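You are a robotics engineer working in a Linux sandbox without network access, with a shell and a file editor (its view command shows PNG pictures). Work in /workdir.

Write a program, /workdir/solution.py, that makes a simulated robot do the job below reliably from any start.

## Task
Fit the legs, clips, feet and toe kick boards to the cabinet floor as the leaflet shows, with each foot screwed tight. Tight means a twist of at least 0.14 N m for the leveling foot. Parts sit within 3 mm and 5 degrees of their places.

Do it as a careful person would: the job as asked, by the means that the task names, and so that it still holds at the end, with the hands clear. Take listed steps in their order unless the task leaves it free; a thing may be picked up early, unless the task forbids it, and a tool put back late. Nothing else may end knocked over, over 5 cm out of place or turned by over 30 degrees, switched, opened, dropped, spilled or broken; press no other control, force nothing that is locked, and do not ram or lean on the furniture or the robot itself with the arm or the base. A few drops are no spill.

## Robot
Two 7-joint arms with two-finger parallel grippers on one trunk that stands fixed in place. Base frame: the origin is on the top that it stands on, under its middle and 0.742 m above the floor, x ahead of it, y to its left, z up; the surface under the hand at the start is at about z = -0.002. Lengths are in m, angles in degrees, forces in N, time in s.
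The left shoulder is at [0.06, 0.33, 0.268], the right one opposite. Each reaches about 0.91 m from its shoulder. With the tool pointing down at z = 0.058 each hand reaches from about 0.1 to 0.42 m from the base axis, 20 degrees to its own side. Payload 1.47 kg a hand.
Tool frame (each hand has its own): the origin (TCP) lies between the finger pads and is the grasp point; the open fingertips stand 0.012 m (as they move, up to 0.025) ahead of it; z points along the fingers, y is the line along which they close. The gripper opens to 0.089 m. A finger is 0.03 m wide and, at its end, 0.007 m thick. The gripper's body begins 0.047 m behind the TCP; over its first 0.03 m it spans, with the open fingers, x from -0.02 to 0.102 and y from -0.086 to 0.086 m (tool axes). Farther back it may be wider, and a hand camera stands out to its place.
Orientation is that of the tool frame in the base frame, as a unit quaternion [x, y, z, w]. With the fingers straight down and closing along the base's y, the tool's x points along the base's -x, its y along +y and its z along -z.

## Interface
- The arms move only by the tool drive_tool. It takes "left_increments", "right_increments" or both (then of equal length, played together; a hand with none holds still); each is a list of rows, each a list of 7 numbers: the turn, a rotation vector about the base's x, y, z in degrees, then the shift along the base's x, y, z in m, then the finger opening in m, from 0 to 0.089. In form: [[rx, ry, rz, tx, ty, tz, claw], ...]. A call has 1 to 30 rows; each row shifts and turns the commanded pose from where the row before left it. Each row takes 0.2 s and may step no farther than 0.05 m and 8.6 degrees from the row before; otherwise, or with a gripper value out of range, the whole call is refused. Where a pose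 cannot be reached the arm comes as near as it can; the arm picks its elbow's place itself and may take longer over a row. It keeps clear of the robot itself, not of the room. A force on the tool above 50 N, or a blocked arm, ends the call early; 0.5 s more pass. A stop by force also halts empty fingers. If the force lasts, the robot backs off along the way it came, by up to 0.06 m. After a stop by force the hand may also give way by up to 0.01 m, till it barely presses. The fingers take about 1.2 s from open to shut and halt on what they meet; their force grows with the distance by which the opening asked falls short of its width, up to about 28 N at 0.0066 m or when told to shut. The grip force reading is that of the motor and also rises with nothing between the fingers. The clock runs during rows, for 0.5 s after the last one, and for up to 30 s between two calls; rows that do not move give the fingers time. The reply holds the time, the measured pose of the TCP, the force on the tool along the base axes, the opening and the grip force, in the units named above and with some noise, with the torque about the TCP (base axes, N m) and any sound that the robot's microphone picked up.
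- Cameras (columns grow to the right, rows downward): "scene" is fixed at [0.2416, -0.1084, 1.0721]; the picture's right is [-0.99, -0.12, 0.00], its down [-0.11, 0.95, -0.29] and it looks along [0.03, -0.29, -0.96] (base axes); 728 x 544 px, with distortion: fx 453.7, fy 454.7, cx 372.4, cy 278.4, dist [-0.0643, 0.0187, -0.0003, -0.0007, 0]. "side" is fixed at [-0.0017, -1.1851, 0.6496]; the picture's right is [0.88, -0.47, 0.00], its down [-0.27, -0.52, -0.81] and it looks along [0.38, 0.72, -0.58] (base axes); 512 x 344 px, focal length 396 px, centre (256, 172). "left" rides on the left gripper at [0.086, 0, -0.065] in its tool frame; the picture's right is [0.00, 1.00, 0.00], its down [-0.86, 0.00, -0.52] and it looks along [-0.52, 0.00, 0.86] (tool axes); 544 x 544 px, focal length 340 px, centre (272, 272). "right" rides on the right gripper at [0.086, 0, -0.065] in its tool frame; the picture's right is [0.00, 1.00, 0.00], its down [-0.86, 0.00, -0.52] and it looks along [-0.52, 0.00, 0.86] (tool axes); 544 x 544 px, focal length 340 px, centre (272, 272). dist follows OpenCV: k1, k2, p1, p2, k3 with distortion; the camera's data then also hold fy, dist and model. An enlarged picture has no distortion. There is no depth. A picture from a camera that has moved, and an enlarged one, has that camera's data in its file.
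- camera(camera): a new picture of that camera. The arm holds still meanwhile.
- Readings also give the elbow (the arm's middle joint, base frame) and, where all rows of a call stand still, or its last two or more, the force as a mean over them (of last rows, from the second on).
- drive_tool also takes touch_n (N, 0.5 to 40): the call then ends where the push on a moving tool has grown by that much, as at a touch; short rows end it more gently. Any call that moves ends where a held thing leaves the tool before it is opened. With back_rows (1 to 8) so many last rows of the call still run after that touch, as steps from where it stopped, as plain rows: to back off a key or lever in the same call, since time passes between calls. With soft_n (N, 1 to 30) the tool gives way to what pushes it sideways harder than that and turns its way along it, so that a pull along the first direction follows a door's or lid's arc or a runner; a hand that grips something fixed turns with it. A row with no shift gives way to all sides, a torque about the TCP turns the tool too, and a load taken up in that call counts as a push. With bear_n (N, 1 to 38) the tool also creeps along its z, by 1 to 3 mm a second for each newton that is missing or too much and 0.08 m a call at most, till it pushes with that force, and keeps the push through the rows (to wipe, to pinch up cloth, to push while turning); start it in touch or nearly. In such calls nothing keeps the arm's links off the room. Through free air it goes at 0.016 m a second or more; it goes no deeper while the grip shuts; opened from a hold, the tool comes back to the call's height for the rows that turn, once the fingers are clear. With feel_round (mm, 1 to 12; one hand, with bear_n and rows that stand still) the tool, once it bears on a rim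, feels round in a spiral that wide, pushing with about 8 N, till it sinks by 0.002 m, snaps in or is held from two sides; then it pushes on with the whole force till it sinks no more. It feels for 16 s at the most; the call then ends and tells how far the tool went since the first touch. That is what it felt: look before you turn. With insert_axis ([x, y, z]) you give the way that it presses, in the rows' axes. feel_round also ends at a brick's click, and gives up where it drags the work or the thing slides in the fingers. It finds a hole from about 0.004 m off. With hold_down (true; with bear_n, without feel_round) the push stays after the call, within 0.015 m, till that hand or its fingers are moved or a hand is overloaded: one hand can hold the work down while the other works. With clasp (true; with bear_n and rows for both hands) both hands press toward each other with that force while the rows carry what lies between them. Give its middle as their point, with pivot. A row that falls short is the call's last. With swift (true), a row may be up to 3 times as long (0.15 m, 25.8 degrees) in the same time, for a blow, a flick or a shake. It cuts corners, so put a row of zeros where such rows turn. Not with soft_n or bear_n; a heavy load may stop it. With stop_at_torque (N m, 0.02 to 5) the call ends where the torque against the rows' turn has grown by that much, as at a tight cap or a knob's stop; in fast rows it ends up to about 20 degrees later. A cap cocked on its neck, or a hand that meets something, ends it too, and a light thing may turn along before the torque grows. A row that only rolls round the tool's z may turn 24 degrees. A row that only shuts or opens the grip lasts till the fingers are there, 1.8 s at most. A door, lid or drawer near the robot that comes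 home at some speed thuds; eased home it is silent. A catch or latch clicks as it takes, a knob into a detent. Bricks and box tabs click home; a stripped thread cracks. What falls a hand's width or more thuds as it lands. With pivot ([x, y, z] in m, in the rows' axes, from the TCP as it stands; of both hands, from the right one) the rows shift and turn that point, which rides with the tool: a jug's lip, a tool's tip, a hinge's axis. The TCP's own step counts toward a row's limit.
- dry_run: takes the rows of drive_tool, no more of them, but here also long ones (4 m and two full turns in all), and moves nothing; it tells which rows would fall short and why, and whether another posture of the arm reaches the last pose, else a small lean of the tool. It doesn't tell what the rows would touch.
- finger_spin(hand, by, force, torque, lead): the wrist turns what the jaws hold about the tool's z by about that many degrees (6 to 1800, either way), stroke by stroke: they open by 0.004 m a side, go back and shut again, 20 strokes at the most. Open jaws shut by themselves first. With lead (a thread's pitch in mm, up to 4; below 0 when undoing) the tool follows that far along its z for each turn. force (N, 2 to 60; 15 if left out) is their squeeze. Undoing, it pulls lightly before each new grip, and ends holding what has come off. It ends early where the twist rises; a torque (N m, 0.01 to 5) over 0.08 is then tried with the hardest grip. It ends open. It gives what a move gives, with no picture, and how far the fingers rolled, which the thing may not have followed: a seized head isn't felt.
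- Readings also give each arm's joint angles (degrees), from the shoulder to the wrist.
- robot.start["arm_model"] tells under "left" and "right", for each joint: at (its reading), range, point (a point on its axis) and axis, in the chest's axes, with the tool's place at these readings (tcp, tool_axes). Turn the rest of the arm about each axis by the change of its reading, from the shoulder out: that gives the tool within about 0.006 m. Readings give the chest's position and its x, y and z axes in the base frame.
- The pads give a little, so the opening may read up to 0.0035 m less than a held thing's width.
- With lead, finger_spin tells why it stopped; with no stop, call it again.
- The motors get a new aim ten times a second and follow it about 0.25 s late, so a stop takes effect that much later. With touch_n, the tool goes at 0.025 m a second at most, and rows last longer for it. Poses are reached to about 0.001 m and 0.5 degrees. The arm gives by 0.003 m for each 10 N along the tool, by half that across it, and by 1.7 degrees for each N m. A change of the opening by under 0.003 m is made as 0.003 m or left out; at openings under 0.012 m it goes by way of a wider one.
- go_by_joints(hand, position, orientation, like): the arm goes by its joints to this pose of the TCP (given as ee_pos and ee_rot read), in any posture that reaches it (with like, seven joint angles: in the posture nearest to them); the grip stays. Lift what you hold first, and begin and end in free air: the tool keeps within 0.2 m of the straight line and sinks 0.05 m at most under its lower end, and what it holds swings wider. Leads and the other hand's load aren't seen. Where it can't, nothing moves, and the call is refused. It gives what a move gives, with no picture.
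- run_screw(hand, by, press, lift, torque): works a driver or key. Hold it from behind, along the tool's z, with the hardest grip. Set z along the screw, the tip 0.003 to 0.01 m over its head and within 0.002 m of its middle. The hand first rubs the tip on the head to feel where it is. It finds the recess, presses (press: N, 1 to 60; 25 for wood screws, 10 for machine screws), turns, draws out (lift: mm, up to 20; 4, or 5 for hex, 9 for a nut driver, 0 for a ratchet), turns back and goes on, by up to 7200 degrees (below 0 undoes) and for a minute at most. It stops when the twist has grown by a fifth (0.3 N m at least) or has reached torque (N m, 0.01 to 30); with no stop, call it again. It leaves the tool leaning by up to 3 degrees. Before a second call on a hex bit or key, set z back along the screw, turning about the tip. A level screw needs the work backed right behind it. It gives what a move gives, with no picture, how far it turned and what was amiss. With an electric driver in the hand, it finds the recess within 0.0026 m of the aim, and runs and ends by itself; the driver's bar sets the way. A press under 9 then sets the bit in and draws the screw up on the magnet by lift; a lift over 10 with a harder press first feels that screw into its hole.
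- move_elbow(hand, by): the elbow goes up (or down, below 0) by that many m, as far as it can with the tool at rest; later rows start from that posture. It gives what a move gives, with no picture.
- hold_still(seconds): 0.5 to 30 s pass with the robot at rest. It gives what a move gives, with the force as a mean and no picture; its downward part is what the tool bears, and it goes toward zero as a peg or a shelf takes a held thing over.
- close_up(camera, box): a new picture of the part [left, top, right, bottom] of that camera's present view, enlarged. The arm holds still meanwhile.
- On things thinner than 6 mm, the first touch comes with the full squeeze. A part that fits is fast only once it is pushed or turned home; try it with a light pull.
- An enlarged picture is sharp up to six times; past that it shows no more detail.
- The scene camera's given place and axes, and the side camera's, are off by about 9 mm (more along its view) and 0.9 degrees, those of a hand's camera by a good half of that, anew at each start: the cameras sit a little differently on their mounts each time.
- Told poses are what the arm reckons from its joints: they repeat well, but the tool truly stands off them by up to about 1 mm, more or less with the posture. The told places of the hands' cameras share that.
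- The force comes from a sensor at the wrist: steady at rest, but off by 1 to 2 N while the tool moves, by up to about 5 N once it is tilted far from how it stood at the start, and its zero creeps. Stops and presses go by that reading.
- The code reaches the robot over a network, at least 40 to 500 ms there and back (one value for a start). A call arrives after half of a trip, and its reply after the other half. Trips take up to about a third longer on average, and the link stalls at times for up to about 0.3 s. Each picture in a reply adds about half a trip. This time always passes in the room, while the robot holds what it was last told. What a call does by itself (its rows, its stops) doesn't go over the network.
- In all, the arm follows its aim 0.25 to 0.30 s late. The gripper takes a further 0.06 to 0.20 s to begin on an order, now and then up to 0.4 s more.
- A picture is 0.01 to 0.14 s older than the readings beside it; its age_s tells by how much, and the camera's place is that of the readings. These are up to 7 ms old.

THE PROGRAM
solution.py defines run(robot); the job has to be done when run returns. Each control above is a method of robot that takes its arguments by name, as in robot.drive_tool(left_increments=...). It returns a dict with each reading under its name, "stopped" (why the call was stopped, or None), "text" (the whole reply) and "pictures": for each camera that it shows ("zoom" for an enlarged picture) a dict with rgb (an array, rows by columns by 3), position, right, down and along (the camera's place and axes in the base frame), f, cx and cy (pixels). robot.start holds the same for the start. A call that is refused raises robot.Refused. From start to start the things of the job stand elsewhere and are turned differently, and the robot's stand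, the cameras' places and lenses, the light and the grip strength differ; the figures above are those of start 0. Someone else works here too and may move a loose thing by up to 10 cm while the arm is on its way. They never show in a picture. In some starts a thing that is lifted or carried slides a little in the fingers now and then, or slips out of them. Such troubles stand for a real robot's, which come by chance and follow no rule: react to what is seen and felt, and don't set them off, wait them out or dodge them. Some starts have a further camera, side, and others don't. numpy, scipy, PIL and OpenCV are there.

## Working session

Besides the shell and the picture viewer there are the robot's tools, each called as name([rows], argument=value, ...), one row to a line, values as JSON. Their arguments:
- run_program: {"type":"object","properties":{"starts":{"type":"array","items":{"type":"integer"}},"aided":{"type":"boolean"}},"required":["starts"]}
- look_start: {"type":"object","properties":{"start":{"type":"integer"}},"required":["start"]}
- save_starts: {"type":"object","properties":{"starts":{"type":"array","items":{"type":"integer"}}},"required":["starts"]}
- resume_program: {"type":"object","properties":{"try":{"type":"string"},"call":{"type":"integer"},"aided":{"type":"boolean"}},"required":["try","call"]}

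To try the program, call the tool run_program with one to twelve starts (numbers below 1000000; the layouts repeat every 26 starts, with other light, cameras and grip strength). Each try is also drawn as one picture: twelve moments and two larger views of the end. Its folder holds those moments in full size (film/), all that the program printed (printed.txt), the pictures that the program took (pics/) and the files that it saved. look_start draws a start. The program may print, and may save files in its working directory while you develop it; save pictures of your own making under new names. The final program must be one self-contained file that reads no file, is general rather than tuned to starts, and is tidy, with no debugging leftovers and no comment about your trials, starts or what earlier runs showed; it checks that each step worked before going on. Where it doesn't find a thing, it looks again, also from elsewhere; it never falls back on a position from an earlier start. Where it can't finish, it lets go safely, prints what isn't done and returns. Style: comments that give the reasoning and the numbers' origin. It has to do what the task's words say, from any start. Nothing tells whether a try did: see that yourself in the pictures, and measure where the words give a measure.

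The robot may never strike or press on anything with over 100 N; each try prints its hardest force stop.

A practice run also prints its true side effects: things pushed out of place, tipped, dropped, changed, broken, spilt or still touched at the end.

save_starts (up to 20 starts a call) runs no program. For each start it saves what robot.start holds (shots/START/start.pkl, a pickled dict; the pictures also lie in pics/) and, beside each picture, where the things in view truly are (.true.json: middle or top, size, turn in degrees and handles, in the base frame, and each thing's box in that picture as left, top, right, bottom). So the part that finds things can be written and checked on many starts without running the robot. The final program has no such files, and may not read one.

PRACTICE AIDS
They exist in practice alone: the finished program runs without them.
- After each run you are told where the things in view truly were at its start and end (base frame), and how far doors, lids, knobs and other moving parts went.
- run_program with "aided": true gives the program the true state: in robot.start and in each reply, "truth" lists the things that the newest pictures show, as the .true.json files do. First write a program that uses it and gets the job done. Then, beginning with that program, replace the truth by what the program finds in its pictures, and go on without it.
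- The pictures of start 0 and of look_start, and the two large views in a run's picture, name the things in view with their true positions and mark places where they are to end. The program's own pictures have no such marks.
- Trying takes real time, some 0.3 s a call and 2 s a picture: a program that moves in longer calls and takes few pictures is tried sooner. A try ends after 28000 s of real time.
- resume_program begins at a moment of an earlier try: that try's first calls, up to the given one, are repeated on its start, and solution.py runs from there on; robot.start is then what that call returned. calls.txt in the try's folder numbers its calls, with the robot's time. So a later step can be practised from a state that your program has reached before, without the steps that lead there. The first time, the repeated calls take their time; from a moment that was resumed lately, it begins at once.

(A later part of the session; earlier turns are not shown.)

View /workdir/v/a.jpg

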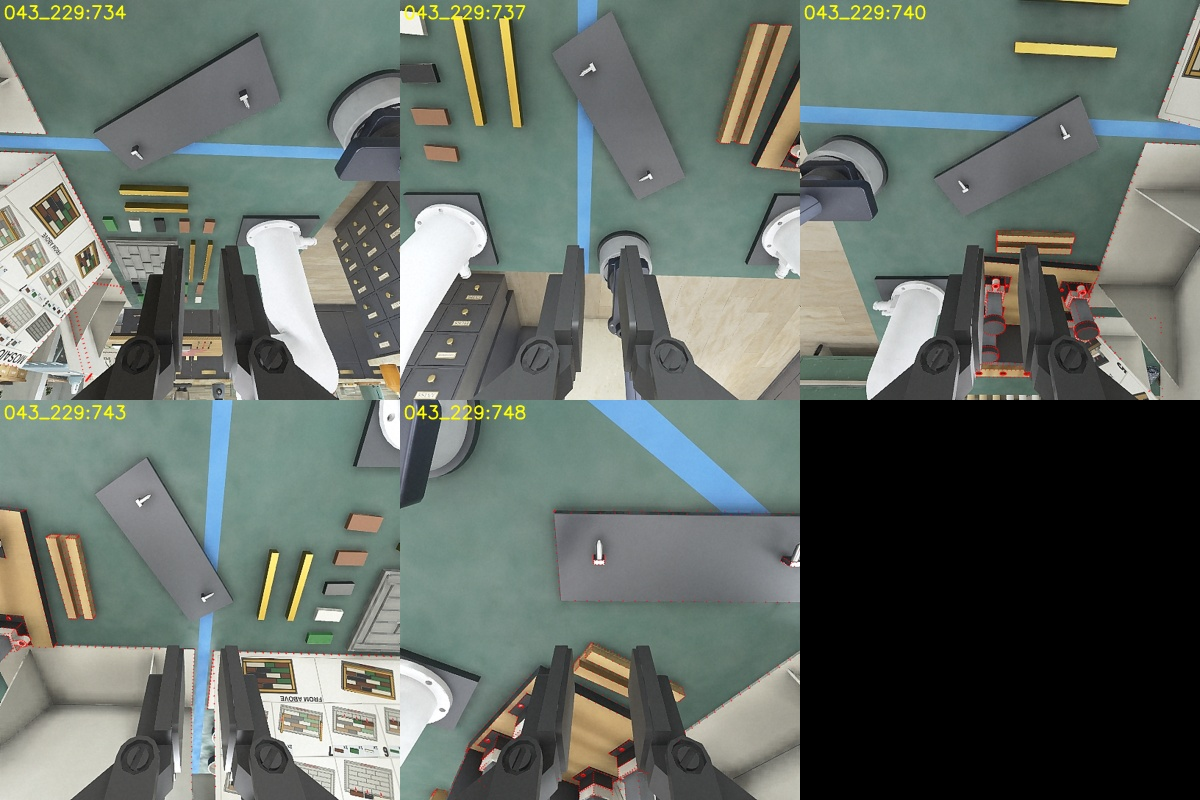

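```bash
cd /workdir && ls && wc -l src/*
```

```text
bak
dev
pics
runs
shots
solution.py
src
start0
v
    27 src/00_head.py
   111 src/10_geometry.py
   158 src/20_arm.py
   225 src/30_parts.py
   302 src/40_vision.py
   247 src/45_scene.py
   243 src/50_motion.py
   184 src/60_looking.py
   344 src/70_grips.py
   292 src/80_fitting.py
   103 src/90_job.py
  2236 total
```

```bash
cd /workdir && cat src/00_head* src/10_geometry* src/30_parts* src/40_vision*
```

```text
"""Fits legs, clips, feet and toe kick boards to the cabinet floor.

Lengths are in mm and angles in degrees; only the calls to the robot are in metres.
A pose is a 4 x 4 matrix.
"""
import contextlib
import functools
import itertools
from collections import namedtuple
from operator import itemgetter

import cv2
import numpy as np
from numpy.linalg import det, inv, norm
from scipy.ndimage import distance_transform_edt
from scipy.sparse.csgraph import dijkstra
from scipy.spatial.transform import Rotation

first = itemgetter(0)


class Setback(Exception):
    """A step did not work; the message says what was seen or felt."""


class Refusal(Setback):
    """A move could not be made, and no harm was done."""
# ---------------------------------------------------------------- geometry

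def shift(x=0.0, y=0.0, z=0.0):
    pose = np.eye(4)
    pose[:3, 3] = x, y, z
    return pose


def turn(axis, degrees):
    """A turn about 'x', 'y' or 'z'; an array of angles gives a stack of poses."""
    angle = np.radians(degrees)
    i, j = {'x': (1, 2), 'y': (2, 0), 'z': (0, 1)}[axis]
    pose = np.zeros(np.shape(angle) + (4, 4)) + np.eye(4)
    pose[..., i, i] = pose[..., j, j] = np.cos(angle)
    pose[..., j, i] = np.sin(angle)
    pose[..., i, j] = -np.sin(angle)
    return pose


def down(yaw, lean=0.0):
    """The tool pointing down with its camera toward `yaw`, then leant about its closing axis."""
    return turn('z', yaw) @ turn('x', 180) @ turn('y', lean)


def apply(pose, points):
    return points @ np.swapaxes(pose[..., :3, :3], -1, -2) + pose[..., None, :3, 3]


def moved(pose, step):
    """The pose after a step: a shift, then a rotation vector about its origin, in base axes."""
    after = pose.copy()
    after[:3, 3] += step[:3]
    after[:3, :3] = Rotation.from_rotvec(step[3:], degrees=True).as_matrix() @ pose[:3, :3]
    return after


def step_to(start, end):
    """The step that `moved` needs to get from one pose to another."""
    rotation = Rotation.from_matrix(end[:3, :3] @ start[:3, :3].T)
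    return np.concatenate([end[:3, 3] - start[:3, 3], rotation.as_rotvec(degrees=True)])


def apart(a, b):
    return norm(a[:3, 3] - b[:3, 3])


def heading(pose):
    return np.degrees(np.arctan2(pose[1, 0], pose[0, 0]))


def unit(vectors):
    return vectors / (norm(vectors, axis=-1, keepdims=True) + 1e-9)


class Block(namedtuple('Block', 'pose half round')):
    """A box with these half sizes or, if round, the cylinder along z that fills it."""

    def at(self, pose):
        return Block(pose @ self.pose, self.half, self.round)

    def local(self, points):
        return (points - self.pose[:3, 3]) @ self.pose[:3, :3]

    def distance(self, points):
        """Signed distance of the points from the surface."""
        local = self.local(points)
        out = np.abs(local) - self.half
        if self.round:
            out[..., 1] = norm(local[..., :2], axis=-1) - self.half[0]
            out = out[..., 1:]
        return norm(np.maximum(out, 0), axis=-1) + np.minimum(out.max(-1), 0)

    def hides(self, points, eye, swell):
        """Which points the block, grown by `swell`, hides from the eye."""
        start = self.local(points)
        ray = self.local(eye) - start + 1e-9
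        half = np.maximum(self.half + swell, 0.01)
        enter = (-np.sign(ray) * half - start) / ray
        leave = (np.sign(ray) * half - start) / ray
        if self.round:
            square = (ray[:, :2] ** 2).sum(1)
            nearest = -(start * ray)[:, :2].sum(1) / square
            inside = nearest ** 2 - ((start[:, :2] ** 2).sum(1) - half[0] ** 2) / square
            chord = np.sqrt(np.maximum(inside, 0))
            enter[:, 0], leave[:, 0] = nearest - chord, nearest + chord
        return np.maximum(enter.max(1), 0) < np.minimum(leave.min(1), 1)


def box(length, width, low, high, x=0.0, y=0.0):
    return Block(shift(x, y, (low + high) / 2), np.array([length, width, high - low]) / 2, False)


def cylinder(diameter, low, high, x=0.0, y=0.0):
    return box(diameter, diameter, low, high, x, y)._replace(round=True)


FAR = 60.0  # A clearance above this makes no difference to any choice.


def clearance(centres, radii, blocks):
    """For each set of balls (sets x balls x 3), its least distance from the blocks, up to FAR."""
    least = np.full(centres.shape[:2], FAR)
    low = centres.min(0) - radii[:, None] - FAR
    high = centres.max(0) + radii[:, None] + FAR
    for block in blocks:
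        middle, span = block.pose[:3, 3], np.abs(block.pose[:3, :3]) @ block.half
        near = ((low < middle + span) & (high > middle - span)).all(1)
        if near.any():
            gaps = block.distance(centres[:, near]) - radii[near]
            least[:, near] = np.minimum(least[:, near], gaps)
    return least.min(1)
# ---------------------------------------------------------------- the things of the job

def edges_of(block, rounding=0.0, hollow=False):
    """Points on a block's edges: each with the normals of the two faces that meet there, the
    radius by which the edge is rounded, and whether it shows other than as an outline.
    Of a hollow, only the rim round its mouth is given."""
    x, y, z = np.eye(3)
    core = block.half - rounding
    rows = []
    if block.round:
        around = turn('z', np.linspace(0, 360, int(10 + block.half[0]), False))[:, :3, 0]
        for out, up in itertools.product(around, (z,) if hollow else (z, -z)):
            rows.append([*(out + up) * core, *(-out if hollow else out), *up, rounding, 1])
        if not hollow:
            for a, b, height in itertools.product((x, -x), (y, -y), (-0.6, -0.2, 0.2, 0.6)):
                rows.append([*z * core * height, *a, *b, block.half[0], 0])
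    else:
        for a, b in itertools.combinations((x, -x, y, -y, -z, z), 2):
            along = np.cross(a, b) * core
            if along.any() and (b is z or not hollow):
                count = int(1.7 * norm(along) ** 0.5)
                for share in (2 * np.arange(count) + 1) / count - 1:
                    rows.append([*(a + b) * core + 0.93 * share * along,
                                 *(-a if hollow else a), *b, rounding, 1])
    rows = np.array(rows)
    rotation = block.pose[:3, :3].T
    return np.c_[apply(block.pose, rows[:, :3]), rows[:, 3:6] @ rotation,
                 rows[:, 6:9] @ rotation, rows[:, 9:]]


def square_ring(outer, inner, low, high):
    wall = box((outer - inner) / 2, outer, low, high, (outer + inner) / 4)
    return [wall.at(turn('z', angle)) for angle in (0, 90, 180, 270)]


def tilted(angles, spins):
    """Tilts by these angles to all sides, of a thing that is alike after 1 / spins of a turn."""
    return [turn('y', angle) @ turn('z', side)
            for angle in angles for side in range(0, 360 // spins, 45)]


class Kind:
    """The shape and looks of one kind of thing.

    marks: points on it, by colour.  rests: the ways it can lie, as turns from upright.
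    tilts: the same for when it leans; the search finds it from 20 degrees off one of these.
    spins: how many turns about its z leave it alike.  twins: moves that leave it nearly alike.
    flips: the half turns among those that only a detail tells apart.
    """

    def __init__(self, name, count, colour, blocks, edges, holes=(), marks=None, rests=(),
                 tilts=(), spins=1, twins=(), flips=()):
        self.name, self.count, self.colour, self.blocks = name, count, colour, blocks
        self.spins, self.twins, self.flips = spins, [*twins, *flips], flips
        edges = np.vstack(edges)
        # Where one block carries on another's face there is no edge to be seen.
        beside = edges[:, :3] + (edges[:, 9:10] + 0.6) * edges[:, 3:6] - 0.3 * edges[:, 6:9]
        self.edges = np.vstack([edges[self.distance(beside) > 0],
                                *[edges_of(hole, hollow=True) for hole in holes]])
        self.skin = np.vstack([edges_of(block)[:, :3] for block in blocks])
        low, high = self.skin.min(0), self.skin.max(0)
        self.middle, self.size = (low + high) / 2, (high - low).max()
        self.rests = [self.resting(rest) for rest in (np.eye(4), *rests)]
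        self.layings = [self.resting(rest) for rest in (np.eye(4), *rests) if not rest[2, 3]]
        self.leanings = self.layings + [self.resting(tilt) for tilt in tilts]
        self.grain = max(3.0, self.size / 55)  # The step of the coarse search.
        points = np.random.default_rng(0).uniform(low - 2, high + 2, (9000, 3))
        for hole in holes:
            points = points[(hole.distance(points) > 2) | (not hole.round)]
        points = points[np.abs(self.distance(points) - 1) < 1][:400]
        self.marks = {key: self.on_surface(np.array(at, float))
                      for key, at in {colour: points, **(marks or {})}.items()}

    def distance(self, points):
        return np.min([block.distance(points) for block in self.blocks], 0)

    def on_surface(self, points):
        """The points brought to the surface along the slope of the distance, and its normals."""
        depth = self.distance(points)[:, None]
        normals = unit(self.distance(points[:, None] + 0.01 * np.eye(3)) - depth)
        return points - depth * normals, normals

    def resting(self, rotation):
        """Its pose when turned like this on a table, with its middle over the origin."""
        x, y, _ = rotation[:3, :3] @ self.middle
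        return shift(-x, -y, -(self.skin @ rotation[2, :3]).min()) @ rotation

    def outline(self, pose, eye):
        """The edge points that show from the eye, and the way out across each edge."""
        eye = apply(inv(pose), eye)[0]
        centres, a, b, radii, creases = np.split(self.edges, [3, 6, 9, 10], 1)
        sight = unit(eye - centres)
        faces = sum((normal * sight).sum(1, keepdims=True) > 0 for normal in (a, b))
        across = unit(np.cross(np.cross(a, b), sight))
        across *= np.sign((across * (a + b)).sum(1, keepdims=True) + 1e-9)
        out = np.where(faces == 1, across, unit(a + b))
        points = centres + radii * out
        hidden = self.hides(np.vstack([points + out, centres + (radii + 0.7) * (a + b) * creases]),
                            eye).reshape(2, -1).all(0)
        shows = ((faces == 1) | (faces * creases == 2))[:, 0] & ~hidden
        return apply(pose, points[shows]), across[shows] @ pose[:3, :3].T

    def tops(self, colour, pose, eye):
        """The marks that show from the eye; of its main colour only those that face up, since side
        faces mirror the green mat."""
        points, normals = self.marks[colour]
        eye = apply(inv(pose), eye)[0]
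        toward = pose[2, :3] if colour == self.colour else unit(eye - points)
        points = (points + 0.5 * normals)[(normals * toward).sum(1) > 0.4]
        return apply(pose, points[~self.hides(points, eye)])

    def hides(self, points, eye):
        return np.any([block.hides(points, eye, 0.2) for block in self.blocks], 0)

    def balls(self, pose):
        return np.c_[apply(pose, self.skin[::2]), np.zeros(len(self.skin[::2]))]


# All sizes were measured in close-ups of the parts. Each kind's frame is under its middle when
# it stands upright; the clip's is under the middle of its square.
SOCKETS = [shift(x, y, 21) for x in (-90, 90) for y in (-52.3, 52.3)]
EYE = 33.0  # From the middle of a clip's square to its eye, along x.
PIN = 16.0  # From a board's mid-plane to its pins, along y.


def make_floor():
    panel, plate, socket = box(260, 230, 0, 18), box(68, 50, -3, 0), box(42, 42, 0, 18)
    screws = [cylinder(7, 0, 1, x).at(place) for place in SOCKETS for x in (-28, 28)]
    blocks = [panel, *[block.at(place) for place in SOCKETS for block in (plate, socket)]]
    marks = {'wood': list(itertools.product((-120, -30, 30, 120), (-105, 0, 105), [18])),
             'black': [place[:3, 3] + [x, y, 0] for place in SOCKETS
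                       for x in (-28, 28) for y in (-15, 15)]}
    return Kind('cabinet floor', 1, 'wood', blocks, [edges_of(block) for block in blocks], screws,
                marks, spins=2)


def make_leg():
    bar = box(30, 30, 0, 85)
    return Kind('leg', 4, 'grey', [bar], [edges_of(bar, 1.5)],
                holes=[cylinder(19.5, 84, 85), cylinder(16.5, 60, 84.6)],
                rests=[turn('y', 90)], tilts=tilted((25, 50, 72), 4), spins=4,
                flips=[shift(z=85) @ turn('y', 180)])


def make_clip():
    neck, eye = box(8, 10, 0, 14, 23), cylinder(15.6, 0, 14, EYE)
    edges = [edges_of(block) for block in (box(40.2, 40.2, 0, 14), neck, eye)]
    flip = shift(z=14) @ turn('x', 180)
    holes = [hole.at(side) for side in (np.eye(4), flip)
             for hole in (box(31.2, 31.2, 0, 14), cylinder(8.2, 0, 13.6, EYE))]
    return Kind('clip', 4, 'white', [*square_ring(40.2, 31.2, 0, 14), neck, eye], edges, holes,
                rests=[turn('y', -90), turn('x', 90), turn('x', -90)], tilts=tilted((30, 62), 1))


def make_foot():
    head, stem, tip = cylinder(43.8, 22.5, 35), cylinder(14.6, 3, 22.5), cylinder(9, 0, 3)
    # It can also lie on rim and tip, stand on its rim like a wheel, or lie on its head.
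    return Kind('foot', 4, 'black', [head, stem, tip], [edges_of(head, 1), edges_of(stem, 1)],
                rests=[shift(z=5), turn('y', 51), turn('y', 90), turn('y', 180)],
                tilts=tilted((25, 120, 150), 24), spins=24)


def make_board():
    plank = box(260, 12, 0, 90)
    brackets = [box(10, 14.5, 38, 42, x, 13.25) for x in (-90, 90)]
    pins = [cylinder(6, 21, 38, x, PIN) for x in (-90, 90)]
    marks = {'steel': [(x, 14, 42) for x in (-90, 90)] + [(x, PIN + 3, 33) for x in (-90, 90)],
             'gold': [(x, -6, 78) for x in range(-100, 101, 50)]}
    flips = [shift(z=45) @ turn(axis, 180) @ shift(z=-45) for axis in 'zyx']
    # It can also stand in its stand, lie on its striped face, or lie on its pins and top edge.
    return Kind('board', 2, 'black', [plank, *brackets, *pins],
                [edges_of(block) for block in (plank, *brackets)], marks=marks,
                rests=[shift(z=5), turn('x', 90), turn('x', -106.8)],
                tilts=turn('x', [25, -25, 50, -50, 70, -70, -90, 110, -125]),
                twins=[shift(12), shift(-12)], flips=flips)


def make_holder():
    bar = box(44, 260, 0, 26)
    holes = [cylinder(18, 5, 26, 0, y) for y in (-108, -36, 36, 108)]
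    return Kind('foot holder', 1, 'wood', [bar], [edges_of(bar)], holes, spins=2,
                twins=[shift(y=72), shift(y=-72)])


def make_stand():
    rails = [box(150, 15, 0, 17, 0, y) for y in (-14.5, 14.5)]
    return Kind('board stand', 2, 'wood', rails, [edges_of(rail) for rail in rails], spins=2)


def make_leaflet():
    base = box(420, 193, 0, 3)
    sheet = box(420, 3, 0, 302).at(shift(y=-95, z=1) @ turn('x', -29))
    ribs = [box(4, 96 - y, 0, 1.6 * (y + 96), x, (96 + y) / 2)
            for x in (-140, 140) for y in (-50, 0, 30)]
    return Kind('leaflet', 4, 'white', [base, sheet, *ribs], [edges_of(base), edges_of(sheet)],
                twins=[turn('z', a) @ shift(x) for a in (180, 0) for x in (0, 35, -35)])
< truncated lines 335-386 >
...tness):
    """The step in grey levels that counts as half an edge; the grain makes a third of it."""
    return 3 + 0.065 * brightness


def sample(image, pixels):
    """The image at these sub-pixel places (a 2D array of them)."""
    return cv2.remap(image, np.float32(pixels), None, cv2.INTER_LINEAR,
                     borderMode=cv2.BORDER_REPLICATE)


def told_pose(picture):
    pose = shift(*1000 * np.array(picture['position']))
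    axes = np.array([picture['right'], picture['down'], picture['along']]).T
    pose[:3, :3] = Rotation.from_matrix(axes).as_matrix()
    return pose


class Camera:
    """A hand's camera: where it is said to sit, how far it is off that, and how it shows the mat."""

    def __init__(self, picture, tool):
        self.mount = inv(tool) @ told_pose(picture)
        self.error = np.eye(4)
        self.mats = []

    def mat_tone(self, tone):
        """The cast stays the same, but the exposure changes from picture to picture."""
        tone = tone[::4, ::4]
        green = (tone[..., 0] + tone[..., 1] < -0.18) & (tone[..., 0] < -0.06)
        if green.mean() > 0.15 or not self.mats:
            self.mats.append(np.median(tone[green], 0))
        return np.float32([*np.median(self.mats, 0)[:2], self.mats[-1][2]])


class View:
    """A picture, with the robot's own parts (balls) marked in it."""

    def __init__(self, picture, camera, balls):
        self.camera, self.told = camera, told_pose(picture)
        # The told centre counts from the picture's corner, OpenCV from its first pixel's middle.
        self.f, self.centre = picture['f'], np.array([picture['cx'], picture['cy']]) - 0.5
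        self.shape = picture['rgb'].shape[1::-1]
        tone = tones(picture['rgb'])
        self.tone = tone - camera.mat_tone(tone)
        # Grey parts can be just as bright as the mat, so hue gets more weight than brightness.
        mix = np.float32([[0.33, 0.33, 0.33], [1.5, -1.5, 0], [0, -0.8, 0.8]])
        self.image = cv2.GaussianBlur(np.float32(picture['rgb']), (0, 0), 0.7) @ mix.T
        self.balls = balls
        self.mark_robot()

    def mark_robot(self):
        self.robot_depth = np.full(self.tone.shape[:2], 1e4, np.float32)
        pixels, depths = self.project(self.balls[:, :3])
        for i in np.argsort(-depths):
            radius = 1.15 * self.balls[i, 3]
            if depths[i] > 2 * radius and np.abs(pixels[i]).max() < 5000:
                cv2.circle(self.robot_depth, tuple(map(int, pixels[i])),
                           int(radius * self.f / depths[i]), float(depths[i]), -1)

    def pose(self):
        return self.told @ self.camera.error

    def project(self, points):
        pose = self.pose()
        local = (points - pose[:3, 3]) @ pose[:3, :3]
        return local[..., :2] / np.maximum(local[..., 2:], 1) * self.f + self.centre, local[..., 2]

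    def sees(self, points, blocks=()):
        """Which points are in the picture and hidden neither by the robot nor by these blocks."""
        pixels, depths = self.project(points)
        seen = ((pixels > 4) & (pixels < np.subtract(self.shape, 5))).all(1) & (depths > 20)
        if seen.any():
            seen &= depths < sample(self.robot_depth, pixels[None].round())[0]
            eye, middle = self.pose()[:3, 3], points.mean(0)
            line, spread = unit(middle - eye), norm(points - middle, axis=1).max()
            for block in blocks:
                off = block.pose[:3, 3] - eye
                if norm(off - off @ line * line) < spread + norm(block.half):
                    seen &= ~block.hides(points, eye, -0.5)
        return seen

    def likeness(self, colour, pixels=None):
        """From 0 to 1, how well the picture has this colour: all over, or at these places."""
        tone = self.tone if pixels is None else sample(self.tone, pixels)
        low, high = np.float32(COLOURS[colour])
        beyond = np.maximum(low - tone, tone - high) / COLOUR_FADE
        return np.clip(1 - np.maximum(np.maximum(beyond[..., 0], beyond[..., 1]), beyond[..., 2]),
                       0, 1)

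    def outline(self, kind, pose, blocks):
        if not self.sees(apply(pose, kind.skin[::7])).any():
            return (), ()
        points, across = kind.outline(pose, self.pose()[:3, 3])
        seen = self.sees(points, blocks)
        return points[seen], across[seen]

    def marks(self, kind, colour, pose, blocks):
        """How well each of a thing's marks of one colour has it, of those that show."""
        points = kind.tops(colour, pose, self.pose()[:3, 3])
        points = points[self.sees(points, blocks)]
        return self.likeness(colour, self.project(points[None])[0])[0] if len(points) else ()

    def evidence(self, kind, known, table):
        """For the coarse search, a small picture and the matrix that projects into it. It holds
        the kind's colour, the heading of level edges (as cosine and sine of twice the angle) and
        a weight, which is 0 on the robot and on what the known things account for."""
        weight = self.robot_depth > 5000
        for thing in known:
            covered = np.zeros(weight.shape, np.uint8)
            for block in thing.blocks():
                pixels, depths = self.project(apply(block.pose, block.half * CORNERS))
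                if depths.min() > 10 and block.pose[2, 3] > table:
                    cv2.fillConvexPoly(covered, cv2.convexHull(np.int32(pixels)), 1)
            if kind.colour not in thing.kind.marks and thing.kind is not LEAFLET:
                covered[cv2.dilate(self.likeness(kind.colour), np.ones((7, 7))) > 0.5] = 0
            weight &= cv2.dilate(covered, np.ones((3, 3))) == 0
        pose = self.pose()
        size = min(int(self.shape[0] * (pose[2, 3] - table) / self.f * 2 / kind.grain), 544)
        scale = size / self.shape[0]
        image, like, weight = (cv2.resize(np.float32(each), None, fx=scale, fy=scale,
                                          interpolation=cv2.INTER_AREA)
                               for each in (self.image, self.likeness(kind.colour), weight))
        f, (cx, cy) = self.f * scale, (self.centre + 0.5) * scale - 0.5
        v, u = np.indices(like.shape, np.float32)[..., None]
        du, dv = cv2.Sobel(image, -1, 1, 0) / 4, cv2.Sobel(image, -1, 0, 1) / 4
        right, down, along = np.complex64(pose[0, :3] + 1j * pose[1, :3])
        edge = ((du * right + dv * down - (du * (u - cx) + dv * (v - cy)) / f * along) ** 2).sum(2)
        edge /= np.abs(edge) + faint(image[..., 0]) ** 2
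        return (np.float32(np.dstack([like, edge.real, edge.imag, weight > 0]) * weight[..., None]),
                np.array([[f, 0, cx], [0, f, cy], [0, 0, 1]]) @ inv(pose)[:3])

    def find_edges(self, points, across, colour, reach):
        """For each point: how far across (mm) the picture's edge is, how clear it is (0 to 1)
        and how large a pixel is there. Near edges with the thing's colour inside are preferred."""
        pixel = self.project(points)[1] / self.f
        reach = np.maximum(reach, 2.5 * pixel)
        count = int(np.clip(np.median(reach / pixel), 5, 30))
        steps = np.arange(-count - 1, count + 2) / count
        offsets = steps * reach[:, None]
        pixels = self.project(points[:, None] + offsets[..., None] * across[:, None])[0]
        # The contrast over two pixels, averaged along the edge to quieten the grain.
        way = unit(pixels[:, -1:] - pixels[:, :1])
        side = 2 * way[..., ::-1] * [1, -1]
        span = way * np.maximum(reach / count / pixel, 1)[:, None, None]
        contrast = norm(sum(sample(self.image, pixels + k * side + span)
                            - sample(self.image, pixels + k * side - span)
                            for k in (-1, 0, 1)), axis=2) / 3
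        before, here, after = contrast[:, :-2], contrast[:, 1:-1], contrast[:, 2:]
        weak = faint(sample(self.image, pixels[:, 1:-1])[..., 0])
        clear = (here >= before) * (here > after) * here ** 2 / (here ** 2 + weak ** 2)
        inside = self.likeness(colour, pixels[:, 1:-1] - 1.5 * span)
        pick = (clear * (0.5 + inside) * np.exp(-1.5 * steps[1:-1] ** 2)).argmax(1)
        pick = np.arange(len(points)), pick
        peak = (before - after)[pick] / (2 * (before + after - 2 * here)[pick] - 1e-6)
        return offsets[:, 1:-1][pick] + np.clip(peak, -1, 1) * reach / count, clear[pick], pixel


def bare(points, views):
    """At which of these points two or more views show the mat."""
    return sum(view.likeness('mat', view.project(points[None])[0])[0] * view.sees(points)
               for view in views) > 1.5


def levers(frame, points, across):
    """How far each point goes across its edge for a unit step in each of a frame's six ways."""
    points, across = (points - frame[:3, 3]) @ frame[:3, :3], across @ frame[:3, :3]
    return np.c_[across, np.radians(np.cross(points, across))]


def fit(kind, pose, views, blocks, play, reaches, frame=None, cameras=()):
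    """Moves a thing till its edges lie on those in the views (Gauss-Newton), and returns its pose.

    play: how far off it may be in the six ways of `frame` (by default level, at its middle).
    reaches: how far to look for edges in each round.  cameras: their errors are fitted too.
    """
    frame = shift(*Thing(kind, pose).middle()) if frame is None else frame
    # The task gives a hand camera's error as about 5 mm and 0.5 degrees.
    firmness = np.concatenate([play, *[(4, 4, 4, 0.5, 0.5, 0.5)] * len(cameras)]) ** -2.0
    state = np.concatenate([np.zeros(6), *[step_to(np.eye(4), each.error) for each in cameras]])
    in_frame = inv(frame) @ pose
    for reach in reaches:
        rows, misses, weights, scales = [], [], [], []
        for view in views:
            points, across = view.outline(kind, pose, blocks)
            if len(points) < 8:
                continue
            miss, clear, pixel = view.find_edges(points, across, kind.colour, reach)
            rows.append(np.hstack([levers(frame, points, across),
                                   *[-levers(view.pose(), points, across) * (each is view.camera)
                                     for each in cameras]]))
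            misses.append(miss)
            # An edge is found to about a pixel, and the shapes are right to about 0.3 mm.
            weights.append(clear / (pixel ** 2 + 0.3 ** 2))
            scales.append(np.maximum(reach / 3, 0.7 * pixel))
        if not rows:
            break
        rows = np.vstack(rows)
        misses, weights, scales = map(np.concatenate, (misses, weights, scales))
        step = np.zeros(len(state))
        for width in (3, 1.5, 1, 1):  # Edges that disagree with the rest count less and less.
            weighted = rows.T * weights / (1 + ((misses - rows @ step) / scales / width) ** 2) ** 2
            step = np.linalg.solve(weighted @ rows + np.diag(firmness),
                                   weighted @ misses - firmness * state)
        state += step
        pose = frame @ moved(np.eye(4), state[:6]) @ in_frame
        for camera, error in zip(cameras, state[6:].reshape(-1, 6)):
            camera.error = moved(np.eye(4), error)
    return pose


def edge_match(kind, pose, views, blocks, rough=False):
    """From 0 to 1, how much of the thing's outline the views show in place."""
    slack = kind.grain * (0.75 if rough else 0.25)
    # Edges are summed by their heading (on the table, or in the one picture), so that one long line
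    # doesn't pass for a whole outline. A few points prove nothing either, so ten misses are added.
    axes = (views[0].pose() if len(views) == 1 else np.eye(3))[:3, :2]
    found, wanted = np.zeros((2, 2)), 5 * np.eye(2)
    for view in views:
        points, across = view.outline(kind, pose, blocks)
        if len(points) >= 8:
            miss, clear, pixel = view.find_edges(points, across, kind.colour, 2 * slack)
            hits = clear * np.exp(-0.5 * (miss / np.maximum(pixel, slack)) ** 2)
            across = across @ axes
            found += across.T * hits @ across
            wanted += across.T @ across
    return np.sqrt(abs(det(found)) / det(wanted))


def match(kind, pose, views, blocks, rough=False):
    """From 0 to 1, how well the views show the thing there: edges in place, and colour right."""
    views = [view for view in views if view.sees(apply(pose, kind.skin[::7])).any()]
    marks = [each for view in views for each in view.marks(kind, kind.colour, pose, blocks)]
    return edge_match(kind, pose, views, blocks, rough) * np.mean(marks or [0])


def guesses(kind, views, known, table, area, rests):
    """For each of these ways for a thing to lie, its likeliest poses in an area (two corners).

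    The views are laid over each other on level planes. On the plane through a real edge or top
    face they agree, and there the thing's outline is tried at each place and heading.
    """
    grain = kind.grain
    rim = int(kind.size * 0.75 / grain) + 2
    low = np.array(area[0]) - rim * grain
    nx, ny = (np.subtract(area[1], area[0]) / grain).astype(int) + 1
    evidence = [view.evidence(kind, known, table) for view in views if rests]

    @functools.cache
    def plane(level):
        grid = np.array([[grain, 0, low[0]], [0, grain, low[1]],
                         [0, 0, table + level * grain], [0, 0, 1]])
        *sums, weight = cv2.split(sum(
            cv2.warpPerspective(image, lens @ grid, (nx + 2 * rim, ny + 2 * rim),
                                flags=cv2.INTER_LINEAR | cv2.WARP_INVERSE_MAP)
            for image, lens in evidence))
        return np.array(sums) / (weight + 0.5)

    def at(points):
        for i, j, level in np.round(points / grain).astype(int) + [rim, rim, 0]:
            yield plane(level)[:, j:j + ny, i:i + nx]

    for rest in rests:
        points, across = kind.outline(rest, ABOVE)
        tops = kind.tops(kind.colour, rest, ABOVE)[:24]
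        some = np.random.default_rng(0).permutation(len(points))[:70]
        period = 360 / kind.spins if abs(rest[2, 2]) > 0.99 else 360
        best, best_yaw = np.zeros((2, ny, nx), np.float32)
        for yaw in np.arange(0, period, np.degrees(3 * grain / kind.size)):
            spin = turn('z', yaw)
            angles = np.float32(2 * (np.arctan2(across[some, 1], across[some, 0]) + np.radians(yaw)))
            edges = sum(cell[1] * np.cos(angle) + cell[2] * np.sin(angle)
                        for cell, angle in zip(at(apply(spin, points[some])), angles)) / len(some)
            score = edges * sum(cell[0] for cell in at(apply(spin, tops))) / len(tops)
            best_yaw[score > best] = yaw
            best = np.maximum(best, score)
        peaks = np.argwhere((best == cv2.dilate(best, np.ones((7, 7)))) & (best > 0.04))
        yield [shift(area[0][0] + i * grain, area[0][1] + j * grain, table)
               @ turn('z', float(best_yaw[j, i])) @ rest
               for j, i in peaks[np.argsort(-best[tuple(peaks.T)])[:80]]]
```

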